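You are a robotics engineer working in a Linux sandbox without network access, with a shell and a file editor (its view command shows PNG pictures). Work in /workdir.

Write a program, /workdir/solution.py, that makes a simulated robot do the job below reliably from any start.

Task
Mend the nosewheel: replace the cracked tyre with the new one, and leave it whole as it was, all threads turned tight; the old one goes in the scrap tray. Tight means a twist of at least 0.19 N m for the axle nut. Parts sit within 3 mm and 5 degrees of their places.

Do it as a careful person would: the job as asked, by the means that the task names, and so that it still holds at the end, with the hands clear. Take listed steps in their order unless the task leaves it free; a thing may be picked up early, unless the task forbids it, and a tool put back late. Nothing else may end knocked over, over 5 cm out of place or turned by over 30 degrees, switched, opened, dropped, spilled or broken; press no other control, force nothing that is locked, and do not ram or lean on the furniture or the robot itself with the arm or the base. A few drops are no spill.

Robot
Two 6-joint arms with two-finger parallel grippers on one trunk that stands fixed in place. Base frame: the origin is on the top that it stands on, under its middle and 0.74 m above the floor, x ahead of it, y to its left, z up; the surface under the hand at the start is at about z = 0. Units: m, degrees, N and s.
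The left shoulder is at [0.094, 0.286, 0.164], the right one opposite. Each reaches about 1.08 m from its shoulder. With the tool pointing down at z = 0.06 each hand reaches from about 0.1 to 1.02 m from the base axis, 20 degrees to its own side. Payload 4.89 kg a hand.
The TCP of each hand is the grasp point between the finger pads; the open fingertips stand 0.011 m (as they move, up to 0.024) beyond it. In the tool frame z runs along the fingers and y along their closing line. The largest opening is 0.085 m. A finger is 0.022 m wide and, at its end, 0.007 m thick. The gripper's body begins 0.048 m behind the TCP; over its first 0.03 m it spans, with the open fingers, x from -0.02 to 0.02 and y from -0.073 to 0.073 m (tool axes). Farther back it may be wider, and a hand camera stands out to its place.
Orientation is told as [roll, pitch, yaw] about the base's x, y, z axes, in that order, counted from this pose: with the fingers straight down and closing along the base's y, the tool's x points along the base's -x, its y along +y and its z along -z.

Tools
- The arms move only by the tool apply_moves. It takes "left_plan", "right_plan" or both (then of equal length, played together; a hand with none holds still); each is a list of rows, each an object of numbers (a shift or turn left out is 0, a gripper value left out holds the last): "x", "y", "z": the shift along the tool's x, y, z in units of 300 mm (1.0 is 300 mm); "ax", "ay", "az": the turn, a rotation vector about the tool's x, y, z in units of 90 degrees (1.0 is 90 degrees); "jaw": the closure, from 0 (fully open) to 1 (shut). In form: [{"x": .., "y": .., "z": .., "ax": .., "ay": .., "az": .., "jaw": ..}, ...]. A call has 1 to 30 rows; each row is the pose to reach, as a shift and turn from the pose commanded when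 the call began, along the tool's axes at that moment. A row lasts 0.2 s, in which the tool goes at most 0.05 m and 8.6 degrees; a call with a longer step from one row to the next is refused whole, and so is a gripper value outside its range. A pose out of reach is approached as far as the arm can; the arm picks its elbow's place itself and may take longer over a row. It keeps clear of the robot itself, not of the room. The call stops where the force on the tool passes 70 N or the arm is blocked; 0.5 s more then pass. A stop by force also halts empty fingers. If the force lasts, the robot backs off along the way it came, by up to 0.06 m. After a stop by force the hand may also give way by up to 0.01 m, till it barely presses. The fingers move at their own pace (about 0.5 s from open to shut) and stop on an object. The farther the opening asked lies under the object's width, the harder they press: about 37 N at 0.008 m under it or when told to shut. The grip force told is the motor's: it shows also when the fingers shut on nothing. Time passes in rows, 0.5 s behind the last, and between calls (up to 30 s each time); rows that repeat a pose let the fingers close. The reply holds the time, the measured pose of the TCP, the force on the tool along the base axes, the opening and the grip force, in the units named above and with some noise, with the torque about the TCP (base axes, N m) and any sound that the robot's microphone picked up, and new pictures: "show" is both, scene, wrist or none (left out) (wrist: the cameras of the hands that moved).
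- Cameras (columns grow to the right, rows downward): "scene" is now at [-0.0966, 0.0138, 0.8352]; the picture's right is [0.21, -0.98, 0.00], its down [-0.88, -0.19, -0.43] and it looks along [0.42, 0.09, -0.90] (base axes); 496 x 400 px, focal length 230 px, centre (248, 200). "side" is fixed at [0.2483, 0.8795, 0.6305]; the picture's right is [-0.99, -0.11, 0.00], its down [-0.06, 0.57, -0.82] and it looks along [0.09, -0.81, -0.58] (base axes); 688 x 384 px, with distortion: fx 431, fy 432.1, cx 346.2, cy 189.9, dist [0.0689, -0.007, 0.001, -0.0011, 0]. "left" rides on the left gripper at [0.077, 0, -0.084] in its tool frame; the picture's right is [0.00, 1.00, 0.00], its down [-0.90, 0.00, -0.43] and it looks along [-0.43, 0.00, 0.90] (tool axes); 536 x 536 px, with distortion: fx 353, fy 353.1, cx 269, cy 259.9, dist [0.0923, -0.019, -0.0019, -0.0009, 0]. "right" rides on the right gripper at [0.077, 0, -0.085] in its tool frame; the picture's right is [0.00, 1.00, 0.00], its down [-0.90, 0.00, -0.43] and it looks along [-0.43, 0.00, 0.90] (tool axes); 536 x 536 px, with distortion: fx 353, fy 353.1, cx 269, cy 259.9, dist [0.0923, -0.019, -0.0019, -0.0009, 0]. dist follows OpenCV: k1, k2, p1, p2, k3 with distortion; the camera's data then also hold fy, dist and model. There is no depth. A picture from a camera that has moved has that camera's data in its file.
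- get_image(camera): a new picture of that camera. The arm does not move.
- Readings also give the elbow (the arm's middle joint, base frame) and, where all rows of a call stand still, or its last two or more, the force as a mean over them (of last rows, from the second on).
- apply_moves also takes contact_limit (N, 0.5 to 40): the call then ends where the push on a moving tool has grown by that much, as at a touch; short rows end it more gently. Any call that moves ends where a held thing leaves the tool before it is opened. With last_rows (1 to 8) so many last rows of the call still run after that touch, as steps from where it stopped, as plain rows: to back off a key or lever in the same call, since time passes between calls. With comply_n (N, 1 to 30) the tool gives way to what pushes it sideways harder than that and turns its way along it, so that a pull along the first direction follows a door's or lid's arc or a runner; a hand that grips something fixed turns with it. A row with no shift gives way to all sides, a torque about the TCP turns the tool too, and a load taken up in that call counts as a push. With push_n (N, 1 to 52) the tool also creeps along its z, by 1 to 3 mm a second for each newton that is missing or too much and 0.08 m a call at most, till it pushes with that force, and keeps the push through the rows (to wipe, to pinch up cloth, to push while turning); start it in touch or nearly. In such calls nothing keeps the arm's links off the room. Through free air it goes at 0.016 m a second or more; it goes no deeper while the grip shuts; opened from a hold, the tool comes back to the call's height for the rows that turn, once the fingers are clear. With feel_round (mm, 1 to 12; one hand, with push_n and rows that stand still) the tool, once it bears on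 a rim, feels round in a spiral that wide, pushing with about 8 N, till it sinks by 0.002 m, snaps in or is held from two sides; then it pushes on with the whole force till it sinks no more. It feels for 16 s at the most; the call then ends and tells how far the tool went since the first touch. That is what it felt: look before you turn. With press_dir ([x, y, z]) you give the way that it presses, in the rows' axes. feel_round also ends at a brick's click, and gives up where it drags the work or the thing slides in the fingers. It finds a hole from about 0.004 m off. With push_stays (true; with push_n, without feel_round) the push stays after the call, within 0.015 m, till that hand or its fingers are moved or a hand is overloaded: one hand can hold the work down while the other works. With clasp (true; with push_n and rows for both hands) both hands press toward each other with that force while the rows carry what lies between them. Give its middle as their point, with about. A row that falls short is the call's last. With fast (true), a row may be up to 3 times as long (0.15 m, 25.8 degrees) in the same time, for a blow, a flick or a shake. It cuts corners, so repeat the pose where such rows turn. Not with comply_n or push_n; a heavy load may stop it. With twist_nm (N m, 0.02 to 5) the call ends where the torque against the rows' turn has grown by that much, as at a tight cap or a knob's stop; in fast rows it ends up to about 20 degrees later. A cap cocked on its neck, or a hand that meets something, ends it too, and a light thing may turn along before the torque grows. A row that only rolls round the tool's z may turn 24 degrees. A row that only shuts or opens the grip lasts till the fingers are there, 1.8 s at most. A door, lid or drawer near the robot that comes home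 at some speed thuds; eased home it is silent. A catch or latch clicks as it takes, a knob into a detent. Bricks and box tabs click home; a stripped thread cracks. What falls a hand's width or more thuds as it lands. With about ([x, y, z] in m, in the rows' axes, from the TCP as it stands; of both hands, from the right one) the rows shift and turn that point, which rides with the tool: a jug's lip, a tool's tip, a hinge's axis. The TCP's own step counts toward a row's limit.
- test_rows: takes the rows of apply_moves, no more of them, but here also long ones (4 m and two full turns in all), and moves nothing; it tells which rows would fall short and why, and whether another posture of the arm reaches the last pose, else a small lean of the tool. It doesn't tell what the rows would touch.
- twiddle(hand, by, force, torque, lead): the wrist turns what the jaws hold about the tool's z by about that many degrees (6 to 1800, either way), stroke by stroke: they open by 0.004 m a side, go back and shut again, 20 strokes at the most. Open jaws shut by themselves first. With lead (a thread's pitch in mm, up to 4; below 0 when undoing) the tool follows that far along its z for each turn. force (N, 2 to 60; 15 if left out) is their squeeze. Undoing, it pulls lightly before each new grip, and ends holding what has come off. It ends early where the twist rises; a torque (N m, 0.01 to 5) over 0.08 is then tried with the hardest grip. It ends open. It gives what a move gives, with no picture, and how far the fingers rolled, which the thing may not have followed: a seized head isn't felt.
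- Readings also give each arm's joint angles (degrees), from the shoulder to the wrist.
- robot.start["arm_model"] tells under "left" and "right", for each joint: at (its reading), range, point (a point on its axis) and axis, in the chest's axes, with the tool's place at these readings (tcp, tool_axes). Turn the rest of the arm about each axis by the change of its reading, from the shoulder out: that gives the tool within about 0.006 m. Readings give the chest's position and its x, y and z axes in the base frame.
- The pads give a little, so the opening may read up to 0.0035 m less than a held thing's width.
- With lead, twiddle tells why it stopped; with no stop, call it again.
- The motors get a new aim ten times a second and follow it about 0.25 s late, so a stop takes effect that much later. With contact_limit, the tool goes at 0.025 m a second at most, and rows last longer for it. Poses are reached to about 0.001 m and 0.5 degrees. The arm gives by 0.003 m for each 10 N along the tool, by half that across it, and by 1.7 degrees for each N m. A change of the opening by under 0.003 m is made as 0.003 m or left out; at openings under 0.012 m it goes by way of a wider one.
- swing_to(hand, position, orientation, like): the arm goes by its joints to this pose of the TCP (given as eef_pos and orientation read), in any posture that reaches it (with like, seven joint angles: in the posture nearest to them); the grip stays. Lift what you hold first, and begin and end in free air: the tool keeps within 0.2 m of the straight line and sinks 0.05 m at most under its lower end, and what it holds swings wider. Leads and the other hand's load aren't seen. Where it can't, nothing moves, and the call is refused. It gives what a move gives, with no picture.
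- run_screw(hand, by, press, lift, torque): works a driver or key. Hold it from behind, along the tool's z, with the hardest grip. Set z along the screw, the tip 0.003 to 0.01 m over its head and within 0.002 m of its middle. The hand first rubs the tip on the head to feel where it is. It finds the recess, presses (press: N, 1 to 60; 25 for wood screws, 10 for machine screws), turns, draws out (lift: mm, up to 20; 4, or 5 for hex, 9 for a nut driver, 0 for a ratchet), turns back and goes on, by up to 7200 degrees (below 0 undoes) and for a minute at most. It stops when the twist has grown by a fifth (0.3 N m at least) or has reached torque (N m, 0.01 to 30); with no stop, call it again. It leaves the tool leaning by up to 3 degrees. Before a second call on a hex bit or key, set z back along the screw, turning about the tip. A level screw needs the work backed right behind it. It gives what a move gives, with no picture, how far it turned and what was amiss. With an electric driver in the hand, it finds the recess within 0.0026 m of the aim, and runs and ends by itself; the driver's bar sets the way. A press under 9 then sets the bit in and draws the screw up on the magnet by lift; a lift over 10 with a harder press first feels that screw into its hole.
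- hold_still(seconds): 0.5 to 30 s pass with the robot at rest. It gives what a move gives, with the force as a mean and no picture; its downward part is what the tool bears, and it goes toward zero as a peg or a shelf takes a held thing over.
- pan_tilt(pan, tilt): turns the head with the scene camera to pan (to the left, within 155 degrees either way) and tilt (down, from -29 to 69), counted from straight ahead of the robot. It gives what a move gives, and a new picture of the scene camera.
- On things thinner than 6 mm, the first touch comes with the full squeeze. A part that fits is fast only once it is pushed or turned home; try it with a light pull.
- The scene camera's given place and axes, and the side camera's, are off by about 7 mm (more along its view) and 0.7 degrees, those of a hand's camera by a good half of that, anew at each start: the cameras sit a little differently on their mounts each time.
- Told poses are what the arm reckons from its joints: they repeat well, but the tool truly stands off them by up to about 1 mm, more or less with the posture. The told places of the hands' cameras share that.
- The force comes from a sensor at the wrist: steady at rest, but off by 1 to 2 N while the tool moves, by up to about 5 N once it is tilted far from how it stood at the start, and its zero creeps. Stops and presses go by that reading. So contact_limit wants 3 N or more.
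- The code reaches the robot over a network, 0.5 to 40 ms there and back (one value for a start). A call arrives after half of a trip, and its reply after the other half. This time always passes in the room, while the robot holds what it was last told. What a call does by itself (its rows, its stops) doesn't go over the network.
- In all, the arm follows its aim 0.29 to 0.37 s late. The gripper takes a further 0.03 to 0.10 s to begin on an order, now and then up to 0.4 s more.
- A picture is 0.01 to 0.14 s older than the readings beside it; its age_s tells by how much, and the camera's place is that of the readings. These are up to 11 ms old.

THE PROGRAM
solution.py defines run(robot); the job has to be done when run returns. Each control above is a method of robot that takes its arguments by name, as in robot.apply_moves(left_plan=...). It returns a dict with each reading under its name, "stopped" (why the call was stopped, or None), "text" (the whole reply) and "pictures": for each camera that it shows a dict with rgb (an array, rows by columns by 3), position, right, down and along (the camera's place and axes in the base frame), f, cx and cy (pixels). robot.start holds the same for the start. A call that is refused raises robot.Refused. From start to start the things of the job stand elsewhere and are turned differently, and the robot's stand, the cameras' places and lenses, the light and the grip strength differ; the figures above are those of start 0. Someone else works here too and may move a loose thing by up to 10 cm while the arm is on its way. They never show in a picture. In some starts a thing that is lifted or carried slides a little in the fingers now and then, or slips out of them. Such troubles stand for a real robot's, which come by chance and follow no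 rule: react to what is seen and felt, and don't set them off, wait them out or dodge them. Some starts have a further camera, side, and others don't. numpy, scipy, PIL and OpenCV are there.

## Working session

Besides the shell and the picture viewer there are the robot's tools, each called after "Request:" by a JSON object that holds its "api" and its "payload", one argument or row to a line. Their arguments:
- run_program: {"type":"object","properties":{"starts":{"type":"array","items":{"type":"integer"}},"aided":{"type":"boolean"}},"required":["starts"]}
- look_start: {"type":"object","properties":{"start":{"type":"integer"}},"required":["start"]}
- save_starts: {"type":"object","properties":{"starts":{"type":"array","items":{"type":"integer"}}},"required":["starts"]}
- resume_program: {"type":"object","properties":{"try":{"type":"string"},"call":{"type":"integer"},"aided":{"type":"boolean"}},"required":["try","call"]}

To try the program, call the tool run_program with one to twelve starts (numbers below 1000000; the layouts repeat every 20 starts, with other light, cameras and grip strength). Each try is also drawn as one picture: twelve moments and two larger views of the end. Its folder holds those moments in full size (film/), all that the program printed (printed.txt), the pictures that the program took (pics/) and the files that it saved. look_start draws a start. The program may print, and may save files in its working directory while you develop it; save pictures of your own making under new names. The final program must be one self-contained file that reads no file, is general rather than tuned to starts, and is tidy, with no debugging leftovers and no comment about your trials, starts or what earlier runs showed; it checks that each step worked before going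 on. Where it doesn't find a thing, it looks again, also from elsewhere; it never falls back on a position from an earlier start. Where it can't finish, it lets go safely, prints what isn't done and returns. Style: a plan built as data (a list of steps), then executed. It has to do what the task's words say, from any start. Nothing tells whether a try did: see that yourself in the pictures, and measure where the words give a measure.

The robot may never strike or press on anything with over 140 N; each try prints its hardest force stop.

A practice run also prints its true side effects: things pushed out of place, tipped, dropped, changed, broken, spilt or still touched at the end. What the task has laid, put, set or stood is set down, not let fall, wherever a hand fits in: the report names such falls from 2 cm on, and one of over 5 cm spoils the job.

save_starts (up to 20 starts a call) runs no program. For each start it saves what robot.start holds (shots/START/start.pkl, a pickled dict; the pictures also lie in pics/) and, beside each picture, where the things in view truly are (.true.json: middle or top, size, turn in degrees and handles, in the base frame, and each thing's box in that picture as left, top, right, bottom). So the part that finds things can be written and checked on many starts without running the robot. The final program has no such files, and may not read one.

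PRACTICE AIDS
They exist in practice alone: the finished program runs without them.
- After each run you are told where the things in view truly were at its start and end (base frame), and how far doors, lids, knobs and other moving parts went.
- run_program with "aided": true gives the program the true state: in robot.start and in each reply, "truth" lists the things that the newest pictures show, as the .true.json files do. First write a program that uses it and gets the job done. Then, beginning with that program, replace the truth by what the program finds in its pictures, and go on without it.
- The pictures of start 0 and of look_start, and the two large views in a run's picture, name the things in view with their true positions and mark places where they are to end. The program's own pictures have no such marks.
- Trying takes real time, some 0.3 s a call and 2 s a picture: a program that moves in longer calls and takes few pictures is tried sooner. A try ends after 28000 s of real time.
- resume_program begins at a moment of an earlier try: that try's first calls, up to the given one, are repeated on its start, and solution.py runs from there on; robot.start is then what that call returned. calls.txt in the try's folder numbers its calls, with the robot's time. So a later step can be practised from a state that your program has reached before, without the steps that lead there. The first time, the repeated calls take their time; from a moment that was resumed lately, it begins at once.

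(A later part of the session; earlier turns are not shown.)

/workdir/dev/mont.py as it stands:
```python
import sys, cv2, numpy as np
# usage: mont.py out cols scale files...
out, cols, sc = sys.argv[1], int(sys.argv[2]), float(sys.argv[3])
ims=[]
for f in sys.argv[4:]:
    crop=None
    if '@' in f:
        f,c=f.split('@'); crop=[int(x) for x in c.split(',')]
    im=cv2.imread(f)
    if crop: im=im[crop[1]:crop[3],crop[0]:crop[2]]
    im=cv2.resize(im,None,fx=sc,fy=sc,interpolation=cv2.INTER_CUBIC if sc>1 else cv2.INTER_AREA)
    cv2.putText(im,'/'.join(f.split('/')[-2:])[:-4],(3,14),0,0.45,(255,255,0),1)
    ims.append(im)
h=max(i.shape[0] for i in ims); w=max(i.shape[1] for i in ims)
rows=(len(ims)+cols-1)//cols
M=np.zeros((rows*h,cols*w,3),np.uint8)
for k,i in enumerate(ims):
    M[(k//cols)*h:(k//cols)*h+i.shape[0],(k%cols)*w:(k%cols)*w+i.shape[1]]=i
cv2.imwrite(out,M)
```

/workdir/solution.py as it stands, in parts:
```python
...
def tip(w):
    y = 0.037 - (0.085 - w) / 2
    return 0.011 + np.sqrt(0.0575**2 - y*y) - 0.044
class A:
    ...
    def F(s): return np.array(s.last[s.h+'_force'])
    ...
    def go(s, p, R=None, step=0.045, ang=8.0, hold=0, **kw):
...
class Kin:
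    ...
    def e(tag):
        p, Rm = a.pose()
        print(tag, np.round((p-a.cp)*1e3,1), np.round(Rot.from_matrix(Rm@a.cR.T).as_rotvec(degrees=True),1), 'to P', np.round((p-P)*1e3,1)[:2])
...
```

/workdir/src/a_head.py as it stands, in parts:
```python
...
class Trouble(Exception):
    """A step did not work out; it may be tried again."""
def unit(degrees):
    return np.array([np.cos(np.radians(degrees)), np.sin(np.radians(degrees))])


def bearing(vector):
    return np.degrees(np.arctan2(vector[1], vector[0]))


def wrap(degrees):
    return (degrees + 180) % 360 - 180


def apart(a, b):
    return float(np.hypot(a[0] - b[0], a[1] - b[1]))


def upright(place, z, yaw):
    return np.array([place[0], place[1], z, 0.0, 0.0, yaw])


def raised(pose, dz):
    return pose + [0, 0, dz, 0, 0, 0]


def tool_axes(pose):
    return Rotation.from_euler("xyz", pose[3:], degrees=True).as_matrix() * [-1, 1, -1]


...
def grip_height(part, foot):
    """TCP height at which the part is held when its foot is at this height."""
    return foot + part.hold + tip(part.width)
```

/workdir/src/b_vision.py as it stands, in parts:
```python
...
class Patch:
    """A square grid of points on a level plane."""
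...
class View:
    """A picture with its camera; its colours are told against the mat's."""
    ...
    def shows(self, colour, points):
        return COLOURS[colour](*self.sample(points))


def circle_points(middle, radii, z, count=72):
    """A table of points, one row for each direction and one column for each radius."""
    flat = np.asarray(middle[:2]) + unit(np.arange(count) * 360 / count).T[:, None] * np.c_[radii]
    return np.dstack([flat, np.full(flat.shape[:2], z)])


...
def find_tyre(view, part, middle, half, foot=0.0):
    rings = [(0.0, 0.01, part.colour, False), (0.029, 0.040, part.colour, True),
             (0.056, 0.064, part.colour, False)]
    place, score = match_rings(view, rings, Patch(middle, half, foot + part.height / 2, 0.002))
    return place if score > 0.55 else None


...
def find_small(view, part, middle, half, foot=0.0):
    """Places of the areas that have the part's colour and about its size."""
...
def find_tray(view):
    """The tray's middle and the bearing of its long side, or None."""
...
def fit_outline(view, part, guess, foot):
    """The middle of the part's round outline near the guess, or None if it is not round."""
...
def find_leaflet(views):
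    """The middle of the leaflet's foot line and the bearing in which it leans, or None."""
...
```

```bash
cd /workdir && cat > src/c_arm.py <<'E'
# ---------------------------------------------------------------- moving

SHOULDER_Z, UPPER_ARM, FOREARM = 0.164, 0.425, 0.392
WRIST_ASIDE, WRIST_AHEAD, TOOL_LENGTH = 0.134, 0.1, 0.242
SHORTEST, LONGEST = 0.12, 0.813     # from shoulder to the forearm's end


def between(start, end, pace, turn_pace):
    """Evenly spaced poses after start, up to end."""
    change = end - start
    count = max(np.linalg.norm(change[:3]) / pace, abs(change[3:]).sum() / turn_pace, 1)
    count = int(np.ceil(count - 1e-6))
    return [start + change * (i + 1) / count for i in range(count)]


def rod(start, end, radius, count):
    return np.c_[np.linspace(start, end, count), np.full(count, radius)]


class Arm:
    """One arm, moved by absolute poses. Its yaw is not wrapped: it follows the wrist."""

    def __init__(self, robot, side):
        model = robot.start["arm_model"][side]
        self.robot, self.side = robot, side
        self.base = np.array(model["point"][0][:2])
        self.sense = np.sign(model["axis"][0][2])
        self.reply = robot.start
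        self.aim = self.pose()
        self.lens = np.zeros(3)     # what the camera's told place lacks, in tool axes
        self.load = None

    def read(self, name):
        return self.reply[f"{self.side}_{name}"]

    def pose(self):
        pose = np.r_[self.read("eef_pos"), self.read("orientation")]
        joints = self.read("joint angles")
        by_joints = self.sense * (joints[0] - joints[-1])
        pose[5] = by_joints + wrap(pose[5] - by_joints)
        return pose

    def heard(self, sound):
        return any(line.startswith("heard") and sound in line for line in self.reply["text"].splitlines())

    def heading(self, place):
        """The bearing of the arm's plane when the wrist is over this place."""
        out = np.asarray(place[:2]) - self.base
        return bearing(out) - self.sense * np.degrees(np.arcsin(min(WRIST_ASIDE / np.linalg.norm(out), 1)))

    def ceiling(self, place):
        """The greatest height that the upright tool reaches over this place."""
        out = (np.asarray(place[:2]) - self.base) @ unit(self.heading(place)) - WRIST_AHEAD
        return SHOULDER_Z - TOOL_LENGTH + np.sqrt(max((LONGEST - 0.002) ** 2 - out ** 2, 0))

    def balls(self, pose):
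        """Balls (x, y, z, radius) that cover load, hand and arm; None if out of reach."""
        axes, half = tool_axes(pose), min(self.read("opening"), 0.05) / 2
        wrist = pose[:3] - TOOL_LENGTH * axes[:, 2]
        heading = self.heading(wrist)
        ahead, aside = np.r_[unit(heading), 0], self.sense * np.r_[unit(heading + 90), 0]
        link = self.sense * np.cross(axes[:, 2], aside)
        link /= np.linalg.norm(link)
        bend, shoulder = wrist - WRIST_AHEAD * link, np.r_[self.base, SHOULDER_Z]
        end = bend - WRIST_ASIDE * aside
        span = np.linalg.norm(end - shoulder)
        if not SHORTEST < span < LONGEST or apart(wrist, self.base) < WRIST_ASIDE + 0.02:
            return None
        rise = np.arctan2(end[2] - SHOULDER_Z, (end - shoulder) @ ahead)
        rise += np.arccos((UPPER_ARM ** 2 + span ** 2 - FOREARM ** 2) / (2 * UPPER_ARM * span))
        elbow = shoulder + UPPER_ARM * (np.cos(rise) * ahead + [0, 0, np.sin(rise)])
        finger = np.array([(0, half + 0.004, 0.012, 0.012), (0, half + 0.007, -0.01, 0.015),
                           (0, half + 0.016, -0.038, 0.02), (0, 0.052, -0.065, 0.024)])
        hand = np.r_[finger, finger * [1, -1, 1, 1], [(CAMERA_OUT, 0, -0.092, 0.034), (0.045, 0, -0.125, 0.03)],
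                     rod((0, 0, -0.09), (0, 0, -0.262), 0.044, 6)]
        if self.load and self.load.radius > 0.02:
            ring = circle_points((0, 0), [self.load.radius - 0.012], 0.026, 8)[:, 0]
            hand = np.r_[hand, np.c_[ring, np.full(8, 0.014)]]
        hand[:, :3] = pose[:3] + hand[:, :3] @ axes.T
        return np.r_[hand, rod(wrist, bend - 0.02 * link, 0.042, 4), rod(bend, end - 0.015 * aside, 0.042, 5),
                     rod(end, elbow, 0.042, 12), rod(elbow, elbow + 0.15 * aside, 0.06, 4),
                     rod(shoulder + 0.158 * aside, elbow + 0.138 * aside, 0.06, 10)]

    def rows(self, poses, opening=None):
        axes, rows = tool_axes(self.aim), []
        for pose in poses:
            turn = Rotation.from_matrix(axes.T @ tool_axes(pose)).as_rotvec(degrees=True)
            if np.linalg.norm(turn) > 1:
                ways = (turn, turn * (1 - 360 / np.linalg.norm(turn)))
                turn = min(ways, key=lambda way: np.linalg.norm(way - axes[2] * (pose[5] - self.aim[5])))
            values = np.r_[axes.T @ (pose[:3] - self.aim[:3]) / 0.3, turn / 90]
            rows.append(dict(zip(("x", "y", "z", "ax", "ay", "az"), values.tolist())))
            if opening is not None:
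                rows[-1]["jaw"] = float(1 - opening / 0.085)
        return {f"{self.side}_plan": rows}

    def reaches(self, poses):
        few = [poses[i] for i in np.unique(np.linspace(0, len(poses) - 1, 25).astype(int))]
        return "short" not in self.robot.test_rows(**self.rows(few))["text"]

    def play(self, poses, opening=None, **options):
        """Runs one call. Returns whether it ended at the touch or twist that was asked for."""
        self.reply = self.robot.apply_moves(**self.rows(poses, opening), **options)
        stop, now = self.reply["stopped"] or "", self.pose()
        short = "out of reach" in self.reply["text"]
        if "row's line" in stop:
            line = np.concatenate([between(a, b, 0.0001, 0.2) for a, b in zip([self.aim] + poses, poses)])
            self.aim = line[np.argmin(np.linalg.norm((line - now) * [1, 1, 1, 0.001, 0.001, 0.001], axis=1))]
        else:
            self.aim = now if stop or short or "push_n" in options else poses[-1]
        asked = "asked" in stop or "feel_round" in options
        if short or stop and not asked:
            raise Trouble(stop or "a pose was out of reach")
        return bool(stop)

    def move(self, *goals, pace=0.045, **options):
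        poses = [self.aim]
        for goal in goals:
            poses += between(poses[-1], goal, pace, 8.0)
        return any(self.play(poses[i:i + 20], **options) for i in range(1, len(poses), 20))

    def move_to_height(self, z, **options):
        return self.move(raised(self.aim, z - self.aim[2]), **options)

    def spin(self, yaw, lead=0.0, pace=22.0, **options):
        """Rolls the upright tool to this yaw; it rises by lead for each turn to the left."""
        goal = raised(self.aim, lead * (yaw - self.aim[5]) / 360)
        goal[5] = yaw
        return self.play(between(self.aim, goal, 1.0, pace), **options)

    def grip(self, opening):
        self.play([self.aim], opening)
        return self.read("opening")

    def rest(self):
        """Stands still for a moment; returns the mean upward force on the tool."""
        self.play([self.aim] * 2)
        return self.read("force")[2]

    def trim(self):
        """In free air: takes up half of what lies between the aim and the measured place."""
        goal = self.aim.copy()
        self.aim = self.aim + np.r_[self.pose()[:3] - goal[:3], 0, 0, 0] / 2
        return goal

    def lower(self, z, pace=0.005, limit=5.0):
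        """Goes straight down to z. Returns whether something stopped it twice at one height."""
        goal, last = self.trim(), np.inf
        goal[2] = z
        while self.move(goal, pace=pace, contact_limit=limit):
            if last - self.pose()[2] < 0.0007:
                return True
            last = self.pose()[2]
        return False

    def swing(self, heading, out, z, joints):
        """Goes by the joints to an upright pose in the arm's plane at this heading."""
        place = self.base + out * unit(heading) + self.sense * WRIST_ASIDE * unit(heading + 90)
        self.reply = self.robot.swing_to(
            hand=self.side, position=[*place.tolist(), z], orientation=[0.0, 0.0, float(wrap(heading))],
            like=[float(self.sense * heading), *joints])
        self.aim = self.pose()
        if self.reply["stopped"]:
            raise Trouble(self.reply["stopped"])

    def look(self):
        picture = self.robot.get_image(camera=self.side)["pictures"][self.side]
        return View(picture, tool_axes(self.pose()) @ self.lens)


E
cat > src/d_job.py <<'E'
# ---------------------------------------------------------------- the job

STATIONS = ((0.3, -0.22, 0), (0.27, 0.0, 0), (0.27, 0.22, 0))      # x, y, yaw of the overhead looks
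FURTHER_STATIONS = ((0.3, 0.2, 70), (0.27, 0.1, 180), (0.3, -0.15, -90))
FOLDED = (0.253, 0.66, [-10.0, 0.0, 45.0, 35.0, 90.0, 0.0])        # out, height, joints 2 to 7
PARKED = (0.588, 0.43, [15.0, 0.0, 60.0, 75.0, 90.0, 0.0])


class Job:
    def __init__(self, robot):
        self.robot = robot
        self.left, self.arm = Arm(robot, "left"), Arm(robot, "right")
        self.hub = self.leaflet = self.tray = None
        self.level = 0.0            # what the told heights at the wheel are off by
        self.stack = [OLD_TYRE, RIM, SPACER, NUT, CAP]
        self.places = {}            # where the loose parts were last known to lie
        self.bench = Patch(BENCH_MIDDLE, BENCH_HALF, 0.0, 0.005)
        self.room = None            # for each point of the bench: how far the bare mat reaches

    # ---- finding a way

    def clear(self, arm, pose, wheel=True):
        """Whether the arm at this pose keeps off the leaflet and the wheel."""
        balls = arm.balls(pose)
        if balls is None:
            return False
        flat, z, radii = balls[:, :2], balls[:, 2], balls[:, 3]
        gaps = [np.full(1, 1.0)]
        if self.leaflet:
            foot, lean = self.leaflet
            back, across = (flat - foot) @ unit(lean), abs((flat - foot) @ unit(lean + 90))
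            before = (z * LEAFLET_LEAN - back * LEAFLET_TOP) / np.hypot(LEAFLET_LEAN, LEAFLET_TOP)
            off = np.max([before, back - LEAFLET_DEPTH, z - LEAFLET_TOP, 0 * z], axis=0)
            gaps.append(np.hypot(off, np.maximum(across - LEAFLET_HALF, 0)) - radii - 0.007)
        if wheel and self.hub is not None:
            out = np.linalg.norm(flat - self.hub, axis=1)
            for radius, top in ((0.046, 0.075), (0.015, 0.121 if CAP in self.stack else AXLE_TOP)):
                gaps.append(np.hypot(np.maximum(out - radius, 0), np.maximum(z - top, 0)) - radii)
        return np.concatenate(gaps).min() > 0.008

    def route(self, arm, goal):
        """The lowest clear way that ends over the goal and can go on down to it, or None."""
        on_axle = self.hub is not None and apart(goal, self.hub) < 0.005
        if not self.clear(arm, goal, wheel=not on_axle):
            return None
        for height in np.arange(CRUISE, OVERHEAD, 0.05):
            way = [arm.aim.copy()] + between(arm.aim, goal, 0.03, 15.0)
            for pose in way:
                pose[2] = min(max(pose[2], height), arm.ceiling(pose))
            descent = between(way[-1], goal, 0.03, 15.0)
            if all(self.clear(arm, pose) for pose in way[1:]) and \
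                    all(self.clear(arm, pose, wheel=not on_axle) for pose in descent):
                return way if arm.reaches(way + [goal]) else None
        return None

    def route_to(self, arm, place, z, out=0.0):
        """A route to the upright pose with the TCP out ahead of this place, at the handiest yaw."""
        yaws = arm.heading(place) + np.arange(-165, 166, 15)
        for yaw in sorted(yaws, key=lambda yaw: abs(yaw - arm.aim[5])):
            goal = upright(place + out * unit(yaw), z, yaw)
            way = abs(yaw - arm.heading(goal)) < 168 and self.route(arm, goal)
            if way:
                return way
        return None

    def travel(self, arm, way, opening=None):
        if not way:
            raise Trouble("there is no clear way to go")
        if way[0][2] > arm.aim[2] + 0.005:
            arm.move(way[0])
        corners = [b for a, b, c in zip(way, way[1:], way[2:]) if abs(a[2] - 2 * b[2] + c[2]) > 0.001]
        arm.move(*corners, way[-1], way[-1], opening=opening)

    def look_down(self, arm, place, z=CRUISE):
        """A picture from straight above the place."""
        self.travel(arm, self.route_to(arm, place, z, CAMERA_OUT))
        if arm.aim[2] > z + 0.005:
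            arm.move_to_height(z)
        return arm.look()

    def overhead_views(self, stations):
        for x, y, yaw in stations:
            way = self.route(self.arm, upright((x, y), OVERHEAD, yaw))
            if way:
                self.travel(self.arm, way)
                yield self.arm.look()

    def head_view(self):
        middle = BENCH_MIDDLE if self.hub is None else self.hub
        reply = self.robot.pan_tilt(pan=float(bearing(middle + [0.2, 0.0])), tilt=64.0)
        return View(reply["pictures"]["scene"])

    def wide_views(self):
        """Pictures of the bench from one place after another."""
        yield self.head_view()
        yield from self.overhead_views(STATIONS + FURTHER_STATIONS)

    # ---- getting ready

    def raise_hands(self):
        for arm in (self.arm, self.left):
            arm.move_to_height(OVERHEAD)
        self.left.swing(self.left.sense * self.left.read("joint angles")[0], *FOLDED)

    def find_wheel(self):
        self.hub = find_wheel(View(self.robot.start["pictures"]["scene"]))
        if self.hub is None:
            self.hub = next((hub for hub in map(find_wheel, self.wide_views()) if hub is not None), None)
        if self.hub is None:
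            raise Trouble("the wheel is not in sight")

    def park_left_arm(self):
        """Turns the left arm backward, the way round on which its shoulder misses the wheel."""
        arm = self.left
        heading, to_hub = arm.sense * arm.read("joint angles")[0], self.hub - arm.base
        in_the_way = np.linalg.norm(to_hub) < 0.235 and bearing(to_hub) < heading - 90
        goal = 165.0 if in_the_way else -165.0
        for step in np.linspace(heading, goal, 5)[1:]:
            arm.swing(step, *FOLDED)
        arm.swing(goal, *PARKED)

    def survey(self):
        """Finds the leaflet, the tray, the new tyre and the bare parts of the mat."""
        views = list(self.overhead_views(STATIONS))
        self.leaflet = find_leaflet(views)
        if not self.leaflet:
            views += self.overhead_views(FURTHER_STATIONS)
            self.leaflet = find_leaflet(views + [self.head_view()])
        bare = np.any([view.shows("mat", self.bench.points) for view in views], axis=0)
        self.room = cv2.distanceTransform(np.uint8(bare), cv2.DIST_L2, 5) * self.bench.step
        for view in views:
            self.tray = self.tray or find_tray(view)
            for place in self.spot(view, NEW_TYRE, BENCH_MIDDLE, BENCH_HALF):
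                self.places.setdefault(NEW_TYRE, place)

    def calibrate(self, arm, part, guess, foot):
        """Looks down on the part from all round: this gives its place and the camera's offset."""
        terms, seen = [], []
        for offset in (-135, -45, 45, 135, 90, 0, -90):
            yaw = arm.heading(guess) + offset
            way = self.route(arm, upright(guess + CAMERA_OUT * unit(yaw), CRUISE + foot + part.brim - 0.01, yaw))
            if len(seen) == 4 or not way:
                continue
            self.travel(arm, way)
            view = arm.look()
            for place in self.spot(view, part, guess, part.radius + 0.04, foot)[:1]:
                place = fit_outline(view, part, place, foot)
                if place is not None:
                    guess = guess if seen else place
                    terms.append(np.c_[np.eye(2), -tool_axes(arm.pose())[:2, :2]])
                    seen.append(place)
        if len(seen) < 3:
            raise Trouble(f"the {part.name} was not seen well from three sides")
        terms, seen = np.concatenate(terms), np.concatenate(seen)
        fit = np.linalg.lstsq(terms, seen, rcond=None)[0]
        if abs(terms @ fit - seen).max() > 0.001:
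            raise Trouble(f"the views of the {part.name} disagree")
        arm.lens[:2] += fit[2:]
        return fit[:2]

    def measure_wheel(self):
        self.hub = self.calibrate(self.arm, RIM, self.hub, RIM.seat)
        self.level = self.feel_top(CAP)
        if abs(self.level) > 0.006:
            self.level = 0.0
            raise Trouble("the cap's top was not felt where it was seen")

    # ---- finding loose parts

    def spot(self, view, part, middle, half, foot=0.0):
        """The places in this view that look like the part, the nearest to the middle first."""
        if part.ring:
            places = [place for place in [find_tyre(view, part, middle, half, foot)] if place is not None]
        else:
            places = find_small(view, part, middle, half, foot)
        others = [place for other, place in self.places.items() if other != part]
        places = [place for place in places if all(apart(place, other) > 0.012 for other in others)]
        return sorted(places, key=lambda place: apart(place, middle))

    def examine(self, arm, part, guess):
        """The part's exact place, from straight above, if it lies near the guess."""
        for _ in range(3):
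            view = self.look_down(arm, guess)
            places = self.spot(view, part, guess, 0.16)
            if not places:
                return None
            guess = places[0]
            if apart(guess, view.position) < 0.012:
                return fit_outline(view, part, guess, 0.0)
        return None

    def locate(self, arm, part):
        def guesses():
            if part in self.places:
                yield self.places[part]
            for view in self.wide_views():
                yield from self.spot(view, part, BENCH_MIDDLE, BENCH_HALF)

        for guess in guesses():
            place = self.examine(arm, part, guess) if self.route_to(arm, guess, CRUISE, CAMERA_OUT) else None
            if place is not None:
                self.places[part] = place
                return place
        raise Trouble(f"the {part.name} is not in sight")

    # ---- gripping and laying down

    def seize(self, arm, part, place, foot):
        """Comes down on the part and takes hold of it."""
        z = grip_height(part, foot)
        self.travel(arm, self.route_to(arm, place, z), NARROW if part.ring else part.width + 0.016)
        if arm.lower(z, limit=6):
            raise Trouble(f"the fingers met something above the {part.name}")
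        width = arm.grip(part.width if part.ring else 0.0)
        if abs(width - part.width) > 0.003:
            raise Trouble(f"the fingers did not close on the {part.name}")
        arm.load = part

    def check_load(self, arm):
        part = arm.load
        if part.ring:
            pose = arm.pose()
            points = circle_points(pose, [0.031, 0.035, 0.039], pose[2] - tip(part.width) + 0.011)
            facing = (points[:, 0, :2] - pose[:2]) @ -unit(pose[5]) > 0.02
            held = arm.look().shows(part.colour, points[facing]).mean() > 0.6
        else:
            held = abs(arm.read("opening") - part.width) < 0.003
        if not held:
            raise Trouble(f"the {part.name} is not in the hand as it should be")

    def release(self, arm):
        arm.grip(NARROW if arm.load.ring else arm.load.width + 0.016)
        arm.load = None

    def withdraw(self, arm):
        arm.move_to_height(arm.aim[2] + 0.025, pace=0.01)
        arm.move_to_height(max(arm.aim[2], min(CRUISE, arm.ceiling(arm.aim))))

    def set_down(self, arm, floor):
        """Lowers the load till it stands on the floor at this height, and lets go."""
        part = arm.load
        z = grip_height(part, floor)
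        if not arm.lower(z + 0.012, limit=6):
            arm.lower(z - 0.008, pace=0.0015, limit=3.5)
        if arm.pose()[2] > z + 0.008:
            self.withdraw(arm)
            raise Trouble(f"something lies where the {part.name} was to go")
        self.places[part] = arm.pose()[:2]
        self.release(arm)
        self.withdraw(arm)

    def lay_aside(self, arm):
        """Lays the load on bare mat, as near to the wheel as leaves room to work."""
        part, flat = arm.load, self.bench.points[..., :2]
        need = max(0.045, part.radius + 0.02)
        distance = np.linalg.norm(flat - self.hub, axis=2)
        free = (self.room > need) & (distance > need + 0.07)
        for other, place in self.places.items():
            if other != part:
                free &= np.linalg.norm(flat - place, axis=2) > other.radius + need + 0.01
        while free.any():
            place = flat[free][np.argmin(distance[free])]
            way = self.route_to(arm, place, grip_height(part, 0.0))
            if way:
                self.travel(arm, way)
                self.room[np.linalg.norm(flat - place, axis=2) < 0.02] = 0.0
                self.set_down(arm, 0.0)
                return
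            free &= np.linalg.norm(flat - place, axis=2) > 0.025
        raise Trouble(f"there is no room for the {part.name}")

    def pick_up(self, arm, part):
        self.seize(arm, part, self.locate(arm, part), 0.0)
        self.withdraw(arm)
        self.check_load(arm)

    # ---- work at the axle

    def seat_height(self, part):
        return grip_height(part, part.seat + self.level)

    def feel_top(self, part):
        """By how much the part's top on the axle stands higher than it should."""
        arm, opening = self.arm, 0.0 if part is CAP else 0.012
        z = part.seat + part.height + self.level + tip(opening)
        self.travel(arm, self.route_to(arm, self.hub, z), opening)
        if not arm.lower(z + 0.008):
            arm.lower(z - 0.008, pace=0.001, limit=3)
        excess = arm.pose()[2] - z
        self.withdraw(arm)
        return excess

    def spin_range(self):
        """The lowest and highest yaw to which the hand can roll where it stands."""
        arm, ends = self.arm, []
        for side in (-1, 1):
            for extent in range(160, -161, -20):
                way = between(arm.aim, upright(arm.aim, arm.aim[2], arm.heading(arm.aim) + side * extent), 1.0, 20.0)
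                if all(self.clear(arm, pose, wheel=False) for pose in way) and arm.reaches(way):
                    break
            ends.append(way[-1][5])
        if ends[1] - ends[0] < 50:
            raise Trouble("the hand has no room to turn the nut")
        return ends

    def regrip_nut(self, yaw, foot):
        arm = self.arm
        arm.grip(NUT.width + 0.01)
        arm.move(upright(self.hub, grip_height(NUT, foot + self.level), arm.aim[5]))
        arm.spin(yaw)
        if abs(arm.grip(0.0) - NUT.width) > 0.003:
            raise Trouble("the fingers did not close on the nut")

    def unscrew(self):
        """Turns the nut to the left, stroke by stroke, till it follows a light pull."""
        arm, foot = self.arm, NUT.seat
        low, high = self.spin_range()
        for _ in range(int(14 * 360 / (high - low))):
            self.regrip_nut(low, foot)
            arm.spin(high, lead=PITCH)
            foot = min(foot + PITCH * (high - low) / 360, THREAD_START)
            slack = arm.rest()
            arm.move_to_height(arm.aim[2] + 0.003)
            if slack - arm.rest() < 3.0:
                return
            arm.move_to_height(arm.aim[2] - 0.003)
        raise Trouble("the nut does not come off its thread")

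    def screw_on(self):
        """Turns the held nut to the right till it bears on the spacer."""
        arm, turned = self.arm, 0.0
        low, high = self.spin_range()
        while turned < 10 * 360:
            start = arm.aim[5]
            arm.move(upright(self.hub, arm.pose()[2] - 0.001, start))
            bears = arm.spin(low, lead=PITCH, pace=12.0, twist_nm=0.1)
            turned += start - arm.aim[5]
            if bears:
                return
            self.regrip_nut(high, max(THREAD_START - PITCH * turned / 360, NUT.seat))
        raise Trouble("the nut does not take the thread")

    def take_off(self, part):
        """Takes the uppermost part off the axle."""
        arm = self.arm
        self.seize(arm, part, self.hub, part.seat + self.level)
        if part is NUT:
            self.unscrew()
        arm.move_to_height(arm.aim[2] + 0.018, pace=0.001 if part is CAP else 0.004)
        arm.move_to_height(CRUISE, pace=0.012, contact_limit=15)
        self.check_load(arm)
        self.stack.remove(part)

    def thread_on(self, part, foot):
        """Lowers the held part over the axle till its foot is at this height."""
        arm, z = self.arm, grip_height(part, foot + self.level)
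        entry = grip_height(part, AXLE_TOP + self.level)
        self.travel(arm, self.route_to(arm, self.hub, z))
        arm.lower(entry + 0.006)
        arm.lower(z - 0.004, pace=0.0015, limit=4)
        if arm.pose()[2] > z + 0.0025:
            arm.play([arm.aim] * 3, push_n=6, feel_round=4)
            arm.lower(z - 0.004, pace=0.0015, limit=4)
        if arm.pose()[2] > z + 0.0025:
            self.withdraw(arm)
            raise Trouble(f"the {part.name} does not go down the axle")

    # ---- the steps of the plan

    def remove(self, part):
        if part in self.stack:
            self.take_off(part)
            self.lay_aside(self.arm)

    def scrap(self, part):
        arm = self.arm
        self.tray = find_tray(self.look_down(arm, self.tray[0], 0.3))
        if part in self.stack:
            self.take_off(part)
        else:
            self.pick_up(arm, part)
        self.travel(arm, self.route_to(arm, self.tray[0], grip_height(part, TRAY_FLOOR)))
        self.check_load(arm)
        self.set_down(arm, TRAY_FLOOR)

    def fit(self, part):
        arm = self.arm
        self.pick_up(arm, part)
        self.thread_on(part, {NUT: THREAD_START, CAP: CAP.seat + 0.002}.get(part, part.seat))
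        del self.places[part]
        self.stack.append(part)
        if part is NUT:
            self.screw_on()
        self.release(arm)
        self.withdraw(arm)

    def tighten(self, part):
        arm = self.arm
        self.seize(arm, part, self.hub, part.seat + self.level)
        low, high = self.spin_range()
        self.regrip_nut(min(high, low + 200), part.seat)
        arm.rest()
        zero = arm.read("moment")[2]
        arm.spin(arm.aim[5] - 60, pace=2.0, twist_nm=0.7 * TIGHT)
        twist = 0.0
        for _ in range(15):
            arm.spin(arm.aim[5] - 2.5)
            twist = max(twist, arm.read("moment")[2] - zero)
            if twist >= TIGHT:
                break
        self.release(arm)
        self.withdraw(arm)
        if twist < 0.8 * TIGHT:
            raise Trouble("the nut is not tight")
        if abs(self.feel_top(part)) > 0.0015:
            raise Trouble("the nut is not down on the spacer")

    def press_home(self, part):
        arm = self.arm
        z = part.seat + part.height + self.level + tip(0.0)
        self.travel(arm, self.route_to(arm, self.hub, z), 0.0)
        arm.lower(z - 0.002, pace=0.002)
        for _ in range(16):
            arm.move_to_height(arm.aim[2] - 0.0015)
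            if arm.heard("snap") or arm.read("force")[2] > 50:
                break
        self.withdraw(arm)
        if abs(self.feel_top(part)) > 0.0008:
            raise Trouble("the cap is not home")

    def stand_clear(self):
        arm = self.arm
        if arm.load:
            self.release(arm)
        arm.move_to_height(min(0.3, arm.ceiling(arm.aim)), pace=0.02)


PLAN = [
    ("raise the hands", Job.raise_hands),
    ("find the wheel", Job.find_wheel),
    ("fold the left arm away", Job.park_left_arm),
    ("survey the bench", Job.survey),
    ("measure the wheel", Job.measure_wheel),
    ("pull the cap off", Job.remove, CAP),
    ("unscrew the nut", Job.remove, NUT),
    ("lift the spacer off", Job.remove, SPACER),
    ("lift the outer rim off", Job.remove, RIM),
    ("put the cracked tyre into the tray", Job.scrap, OLD_TYRE),
    ("fit the new tyre", Job.fit, NEW_TYRE),
    ("fit the outer rim", Job.fit, RIM),
    ("fit the spacer", Job.fit, SPACER),
    ("screw the nut on", Job.fit, NUT),
    ("tighten the nut", Job.tighten, NUT),
    ("set the cap on", Job.fit, CAP),
    ("press the cap home", Job.press_home, CAP),
]


def run(robot):
    job = Job(robot)
    for index, (title, step, *arguments) in enumerate(PLAN):
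        try:
            step(job, *arguments)
        except (Trouble, robot.Refused) as trouble:
            print(f"Could not {title}: {trouble}")
            print("Not done:", "; ".join(entry[0] for entry in PLAN[index:]))
            break
    else:
        print("The nosewheel is mended.")
    job.stand_clear()
E
cat > dev/debug.py <<'E'


# ======== development wrapper
import time as _time, traceback as _tb
_LOG = open('log.txt', 'w')
def _log(*a):
    print(*a, file=_LOG, flush=True)
def _f(v, n=1):
    return ' '.join(f'{x:.{n}f}' for x in v)
class _Proxy:
    def __init__(s, r):
        s._r = r; s.start = r.start; s.Refused = r.Refused; s.n = 0; s.pics = 0
    def __getattr__(s, name):
        def call(**kw):
            s.n += 1
            try: l = getattr(s._r, name)(**kw)
            except s.Refused as e:
                _log(f'   #{s.n} {name} REFUSED {e}'); raise
            if name == 'test_rows':
                if 'short' in l['text']: _log(f'   #{s.n} test', l['text'][:150])
                return l
            if name in ('get_image', 'pan_tilt'):
                s.pics += 1
                T = ['%s[%s]t%s' % (t['name'], _f(np.array(t['centre'])*1e3, 0), t.get('tilt')) for t in l.get('truth') or [] if 'centre' in t and t['name'] not in ('leaflet', 'duct tape')]
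                _log(f'   #{s.n} PIC {s.pics}', *T); return l
            h = 'left' if 'left_plan' in kw or kw.get('hand') == 'left' else 'right'
            opt = ' '.join(f'{k[:5]}={v:.3g}' for k, v in kw.items() if isinstance(v, (int, float)))
            ex = [x for x in l['text'].split('\n') if not x.startswith(('t:', 'left_', 'right_', 'chest', 'head pan')) and 'joints allow' not in x and x != l['stopped']]
            _log(f"   #{s.n} {h[0]} t{l['t']} p[{_f(np.array(l[h+'_eef_pos'])*1e3)}] o[{_f(l[h+'_orientation'])}] F[{_f(l[h+'_force'])}] Mz{l[h+'_moment'][2]} w{l[h+'_opening']*1e3:.1f} g{l[h+'_finger_force']:.0f} {opt}", 'STOP ' + l['stopped'].split(':', 1)[-1][:45] if l['stopped'] else '', ' | '.join(ex))
            return l
        return call
def _show(v):
    if isinstance(v, Part): return v.name
    if isinstance(v, (Arm,)): return v.side
    if isinstance(v, np.ndarray): return '[' + _f(v.ravel()[:3]*1e3) + ']'
    if isinstance(v, float): return f'{v:.4f}'
    if isinstance(v, (list, tuple)): return '(' + ','.join(_show(x) for x in v[:4]) + ')'
    if isinstance(v, (View, Job)) or callable(v): return ''
    return str(v)
def _trace(owner, name, fn):
    def w(*a, **k):
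        _log(f'>{name}', *[_show(x) for x in a])
        try: r = fn(*a, **k)
        except Trouble as e:
            _log(f'!{name}', e); raise
        if r is not None: _log(f'<{name}', _show(r))
        return r
    return w
_QUIET = ('clear', 'route', 'route_to', 'travel', 'seat_height', 'overhead_views', 'wide_views', 'withdraw', 'release', 'look_down', '__init__') + tuple(globals().get('_MORE_QUIET', ()))
_orig = {}
for _n, _fn in list(vars(Job).items()):
    if callable(_fn) and _n not in _QUIET:
        _orig[_fn] = _trace(Job, _n, _fn); setattr(Job, _n, _orig[_fn])
PLAN = [(e[0], _orig.get(e[1], e[1]), *e[2:]) for e in PLAN]
for _n in ('fit_outline', 'find_leaflet', 'find_tray', 'find_wheel'):
    globals()[_n] = _trace(None, _n, globals()[_n])
_run = run
def run(robot):
    try: _run(_Proxy(robot))
    except Exception:
        _log(_tb.format_exc()); raise
E
cat > dev/build.sh <<'E'
#!/bin/bash
cd /workdir; cat src/[a-z]_*.py > dev/clean.py
if [ "$1" = clean ]; then cp dev/clean.py solution.py; else cat dev/clean.py "$@" dev/debug.py > solution.py; fi
python3 -m pyflakes dev/clean.py 2>/dev/null; python3 -c "import runpy,os; os.chdir('/tmp'); runpy.run_path('/workdir/solution.py')"; wc -l dev/clean.py
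E
chmod +x dev/build.sh; dev/build.sh
```

```text
906 dev/clean.py
```

Request:
{"api": "run_program", "payload": {
  "starts": [0,2],
  "aided": true
}}

```text
start 0: the program crashed; ended at 264 s after 177 calls; force stops 0; side effects: none; picture: runs/016_start0/film.png
truly, at the start (base frame, m): tyre middle [0.316, 0.383, 0.014], turned 31.0 degrees; outer rim middle [0.24, 0.18, 0.07], turned -90.0 degrees; axle spacer middle [0.24, 0.18, 0.089], turned -90.0 degrees; axle nut middle [0.24, 0.18, 0.099], turned -90.0 degrees; axle cap middle [0.24, 0.18, 0.113], turned -90.0 degrees; cracked tyre middle [0.24, 0.18, 0.057], turned -90.0 degrees; scrap tray top [0.27, -0.17, 0.004], turned -90.0 degrees; leaflet middle [0.589, 0.102, 0.133], turned -108.0 degrees; duct tape middle [0.69, 0.63, 0.024], turned -78.0 degrees
truly, at the end (base frame, m): inner rim middle [0.24, 0.18, 0.049], turned -90.0 degrees; tyre middle [0.316, 0.383, 0.014], turned 31.0 degrees; outer rim middle [0.325, 0.096, 0.014], turned -87.0 degrees; axle spacer middle [0.354, 0.166, 0.005], turned -99.0 degrees; axle nut middle [0.305, 0.276, 0.005], turned -8.0 degrees; axle cap middle [0.194, 0.286, 0.008], turned -97.0 degrees; cracked tyre middle [0.24, 0.18, 0.057], turned -90.0 degrees; scrap tray top [0.27, -0.17, 0.004], turned -90.0 degrees; leaflet middle [0.589, 0.102, 0.133], turned -108.0 degrees; scrap tray middle [0.27, -0.17, 0.015], turned -90.0 degrees
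Traceback (most recent call last):
  File "solution.py", line 965, in run
    try: _run(_Proxy(robot))
         ~~~~^^^^^^^^^^^^^^^
  File "solution.py", line 899, in run
    step(job, *arguments)
    ~~~~^^^^^^^^^^^^^^^^^
  File "solution.py", line 949, in w
    try: r = fn(*a, **k)
             ~~^^^^^^^^^
  File "solution.py", line 818, in scrap
    self.travel(arm, self.route_to(arm, self.tray[0], grip_height(part, TRAY_FLOOR)))
                                        ~~~~~~~~~^^^
TypeError: 'NoneType' object is not subscriptable

start 2: the program crashed; ended at 253 s after 173 calls; force stops 0; side effects: gear worn is still touched; picture: runs/016_start2/film.png
truly, at the start (base frame, m): tyre middle [0.156, 0.201, 0.014], turned -95.0 degrees; outer rim middle [0.24, -0.02, 0.07], turned -90.0 degrees; axle nut middle [0.24, -0.02, 0.099], turned -90.0 degrees; axle cap middle [0.24, -0.02, 0.113], turned -90.0 degrees; cracked tyre middle [0.24, -0.02, 0.057], turned -90.0 degrees; scrap tray top [0.27, -0.37, 0.004], turned -90.0 degrees; leaflet middle [0.569, -0.19, 0.133], turned -79.0 degrees; scrap tray middle [0.27, -0.37, 0.015], turned -90.0 degrees
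truly, at the end (base frame, m): inner rim middle [0.24, -0.02, 0.049], turned -90.0 degrees; tyre middle [0.156, 0.201, 0.014], turned -95.0 degrees; outer rim middle [0.326, -0.105, 0.014], turned -107.0 degrees; axle nut middle [0.336, 0.045, 0.005], turned -16.0 degrees; axle cap middle [0.355, -0.029, 0.008], turned -86.0 degrees; cracked tyre middle [0.24, -0.02, 0.141], turned -90.0 degrees; scrap tray top [0.27, -0.37, 0.004], turned -90.0 degrees; leaflet middle [0.569, -0.19, 0.133], turned -79.0 degrees; scrap tray middle [0.27, -0.37, 0.015], turned -90.0 degrees
Traceback (most recent call last):
  File "solution.py", line 965, in run
    try: _run(_Proxy(robot))
         ~~~~^^^^^^^^^^^^^^^
  File "solution.py", line 899, in run
    step(job, *arguments)
    ~~~~^^^^^^^^^^^^^^^^^
  File "solution.py", line 949, in w
    try: r = fn(*a, **k)
             ~~^^^^^^^^^
  File "solution.py", line 818, in scrap
    self.travel(arm, self.route_to(arm, self.tray[0], grip_height(part, TRAY_FLOOR)))
                                        ~~~~~~~~~^^^
TypeError: 'NoneType' object is not subscriptable
```

```bash
cd /workdir; cut -c1-150 runs/016_start0/log.txt | sed -E 's/ (outer rim|axle|tyre|cracked|scrap|inner).*\[.*//' | sed -n '18,125p'; ls runs/016_start0/pics | tr '\n' ' '; python3 dev/mont.py m1.png 5 0.6 runs/016_start0/pics/*right.png
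```

```text
   #14 PIC 2
   #16 r t19.5 p[269.9 219.8 439.3] o[-0.1 0.0 0.0] F[0.4 0.2 0.6] Mz0.01 w85.2 g0   
   #17 PIC 3
>find_leaflet (,,)
<find_leaflet ([494.9 127.3],-17.8571)
>find_tray 
<find_tray ([267.0 -177.0],90.0000)
>spot   new
<spot ()
>spot   new
<spot ()
>spot   new
<spot ([316.0 378.0])
>measure_wheel 
>calibrate  right
   #19 r t22.9 p[274.6 97.2 229.5] o[0.0 0.1 -75.5] F[0.4 -0.2 1.1] Mz0.02 w85.2 g0   
   #20 PIC 4
>spot  
<spot ()
   #22 r t26.2 p[329.7 190.8 229.5] o[-0.2 -0.1 14.4] F[0.2 -1.2 0.5] Mz0.0 w85.2 g0   
   #23 PIC 5
>spot  
<spot ()
   #25 r t29.6 p[236.4 246.7 229.6] o[0.0 0.1 104.4] F[0.5 -0.6 0.5] Mz-0.01 w85.2 g0   
   #26 PIC 6
>spot  
<spot ([244.5 178.5])
>fit_outline 
<fit_outline [244.3 178.1]
   #28 r t32.9 p[170.8 157.3 229.0] o[-0.1 0.0 -164.6] F[0.1 -0.7 0.0] Mz0.0 w85.2 g0   
   #29 PIC 7
>spot  
<spot ([241.8 182.6])
>fit_outline 
<fit_outline [241.9 182.9]
   #31 r t35.0 p[177.3 216.6 229.3] o[-0.2 -0.1 150.5] F[0.0 -0.7 0.1] Mz0.0 w85.2 g0   
   #32 PIC 8
>spot  
<spot ([244.0 181.1])
>fit_outline 
<fit_outline [244.1 181.0]
   #34 r t38.4 p[282.8 245.2 228.6] o[0.1 0.0 60.7] F[0.1 0.2 0.1] Mz0.0 w85.2 g0   
   #35 PIC 9
>spot  
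<spot ([242.3 176.6])
>fit_outline 
<fit_outline [242.3 176.3]
<calibrate [240.8 179.4]
>feel_top  cap
   #38 r t39.9 p[241.3 179.6 165.5] o[0.1 0.0 60.7] F[-0.4 -0.4 -0.3] Mz0.0 w0.0 g29   
   #39 r t41.2 p[241.1 179.6 153.3] o[0.1 0.0 60.7] F[0.7 -0.1 0.2] Mz0.02 w0.0 g29 conta=5  
   #40 r t44.1 p[241.2 179.9 144.4] o[0.1 0.0 60.7] F[-0.2 -0.6 0.9] Mz0.01 w0.0 g27 conta=3 STOP  the force on the tool changed by as much as  
   #41 r t45.3 p[241.2 179.9 144.4] o[0.1 0.0 60.7] F[-0.5 -0.6 0.9] Mz0.01 w0.0 g27 conta=3 STOP  the force on the tool changed by as much as  
   #42 r t46.6 p[241.0 179.7 169.3] o[0.1 0.0 60.7] F[0.1 -0.2 -0.1] Mz-0.02 w0.0 g29   
   #43 r t47.5 p[241.0 179.7 169.2] o[0.1 0.0 60.7] F[0.0 0.0 -0.3] Mz-0.02 w0.0 g30   
<feel_top -0.0008
>remove  cap
>take_off  cap
>seize  right cap [240.8 179.4] 0.1052
   #45 r t48.8 p[241.3 179.7 164.9] o[0.1 0.0 60.7] F[0.2 0.3 0.1] Mz0.01 w34.8 g0   
   #46 r t50.9 p[240.3 179.5 130.8] o[0.1 0.0 60.7] F[0.0 0.0 0.7] Mz0.01 w34.8 g0 conta=6  
   #47 r t52.0 p[240.6 179.4 130.9] o[0.1 0.0 60.7] F[0.0 -0.3 1.0] Mz0.01 w18.5 g36   
   #48 r t56.3 p[241.0 179.3 148.8] o[0.1 0.0 60.7] F[0.4 0.5 0.4] Mz-0.01 w18.5 g37   heard: pop
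   #49 r t57.6 p[240.9 179.1 165.3] o[0.1 0.0 60.7] F[0.4 -0.1 -0.8] Mz-0.02 w18.5 g37 conta=15  
>check_load  right
>lay_aside  right
   #51 r t59.1 p[194.4 284.8 165.0] o[0.2 0.0 53.4] F[0.0 -0.9 0.4] Mz-0.01 w18.5 g37   
>set_down  right 0.0000
   #52 r t63.8 p[194.9 285.0 67.4] o[0.2 0.0 53.4] F[0.6 -0.1 0.8] Mz0.01 w18.5 g37 conta=6  
   #53 r t65.7 p[194.6 284.9 38.4] o[0.2 0.0 53.4] F[0.3 -1.0 0.7] Mz0.02 w18.5 g37 conta=6  
   #54 r t68.6 p[194.8 285.5 25.2] o[0.2 0.0 53.4] F[0.1 0.0 0.9] Mz0.02 w18.5 g37 conta=3.5 STOP  the force on the tool changed by as much as  
   #55 r t69.7 p[194.8 285.5 25.2] o[0.2 0.0 53.4] F[-0.1 -0.1 0.9] Mz0.01 w18.5 g37 conta=3.5 STOP  the force on the tool changed by as much as  
   #56 r t70.8 p[194.8 285.5 25.1] o[0.2 0.0 53.4] F[-0.2 -0.4 0.1] Mz0.02 w34.3 g0   
   #57 r t72.1 p[194.8 285.0 50.8] o[0.2 0.0 53.4] F[0.2 -0.6 0.5] Mz-0.01 w34.3 g0   
   #58 r t73.4 p[195.3 284.5 164.8] o[0.2 -0.1 53.4] F[0.8 -1.2 0.2] Mz-0.01 w34.3 g0   
>remove  nut
>take_off  nut
>seize  right nut [240.8 179.4] 0.0932
   #60 r t74.9 p[241.2 178.9 165.1] o[0.1 0.1 60.8] F[0.1 0.1 0.0] Mz0.0 w42.5 g0   
   #61 r t77.6 p[240.7 179.8 118.9] o[0.0 0.2 60.8] F[0.5 0.3 0.2] Mz0.02 w42.5 g0 conta=6  
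   #62 r t78.9 p[240.5 179.9 119.0] o[0.1 0.2 60.8] F[-0.1 0.6 0.5] Mz0.02 w26.9 g37   
>unscrew 
>spin_range 
<spin_range (-99.1402,220.8598)
>regrip_nut  -99.1402 0.0940
   #65 r t80.0 p[240.5 179.9 118.9] o[0.1 0.2 60.8] F[0.4 0.3 0.4] Mz0.01 w36.7 g0   
   #66 r t80.9 p[240.5 179.9 118.9] o[0.1 0.2 60.8] F[0.3 0.5 0.1] Mz0.01 w36.7 g0   
   #67 r t83.2 p[240.6 180.0 118.8] o[0.1 0.0 -99.1] F[0.7 -0.6 -0.3] Mz0.01 w36.7 g0   
   #68 r t84.3 p[240.4 180.1 118.8] o[0.0 0.1 -99.2] F[-0.5 -0.2 0.0] Mz-0.02 w26.4 g37   
   #69 r t88.0 p[241.0 180.0 120.0] o[0.1 0.0 -139.4] F[0.1 0.6 0.6] Mz-0.03 w26.4 g38   
   #70 r t89.1 p[241.0 180.0 120.0] o[0.1 0.0 -139.3] F[0.1 1.0 0.4] Mz-0.01 w26.4 g37   
   #71 r t90.0 p[241.0 180.0 120.0] o[0.1 0.0 -139.3] F[1.1 1.4 -8.1] Mz-0.01 w26.4 g37   
   #72 r t91.1 p[241.0 180.0 120.0] o[0.1 0.0 -139.3] F[0.8 0.6 -9.3] Mz-0.01 w26.4 g37   
   #73 r t92.0 p[241.0 180.0 120.0] o[0.1 0.0 -139.3] F[0.0 -0.8 0.2] Mz-0.02 w26.4 g37   
>regrip_nut  -99.1402 0.0949
   #74 r t93.1 p[241.1 180.0 120.0] o[0.1 0.0 -139.3] F[0.5 0.0 0.0] Mz0.0 w36.5 g0   
   #75 r t94.0 p[241.0 180.0 120.0] o[0.1 0.0 -139.3] F[0.6 0.2 0.0] Mz-0.01 w36.5 g0   
   #76 r t97.7 p[241.2 180.1 119.7] o[0.1 -0.1 -99.1] F[0.1 -0.4 -0.4] Mz0.0 w36.5 g0   
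   #77 r t98.8 p[240.7 180.2 119.7] o[0.0 -0.1 -99.1] F[-2.2 0.3 -0.4] Mz0.0 w26.9 g37   
   #78 r t102.4 p[240.9 179.7 120.5] o[0.0 0.1 -139.4] F[-0.4 0.7 0.9] Mz-0.02 w26.9 g37   
   #79 r t103.5 p[240.9 179.7 120.5] o[0.0 0.1 -139.4] F[-0.6 0.9 1.0] Mz0.0 w26.9 g36   
   #80 r t104.4 p[240.9 179.7 120.5] o[0.0 0.1 -139.4] F[0.7 1.5 -7.6] Mz0.01 w26.9 g37   
   #81 r t105.5 p[240.9 179.7 120.5] o[0.0 0.1 -139.3] F[0.3 0.7 -8.7] Mz0.01 w26.9 g37   
   #82 r t106.4 p[240.9 179.7 120.5] o[0.0 0.1 -139.3] F[-0.2 -0.9 0.8] Mz0.0 w26.9 g37   
>regrip_nut  -99.1402 0.0958
   #83 r t107.5 p[241.0 179.7 120.5] o[0.0 0.1 -139.3] F[0.3 0.2 0.8] Mz0.0 w36.7 g0   
   #84 r t108.4 p[240.9 179.7 120.5] o[0.0 0.1 -139.3] F[0.2 0.1 0.7] Mz0.01 w36.7 g0   
   #85 r t112.1 p[241.0 179.8 120.2] o[0.1 0.0 -99.2] F[-0.2 0.1 0.2] Mz-0.02 w36.7 g0   
000_left.json 000_left.png 000_right.json 000_right.png 000_scene.json 000_scene.png 000_side.json 000_side.png 013_right.json 013_right.png 017_right.json 017_right.png 020_right.json 020_right.png 024_right.json 024_right.png 027_right.json 027_right.png 031_right.json 031_right.png 034_right.json 034_right.png 038_right.json 038_right.png 041_right.json 041_right.png 202_right.json 202_right.png 210_right.json 210_right.png 
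```

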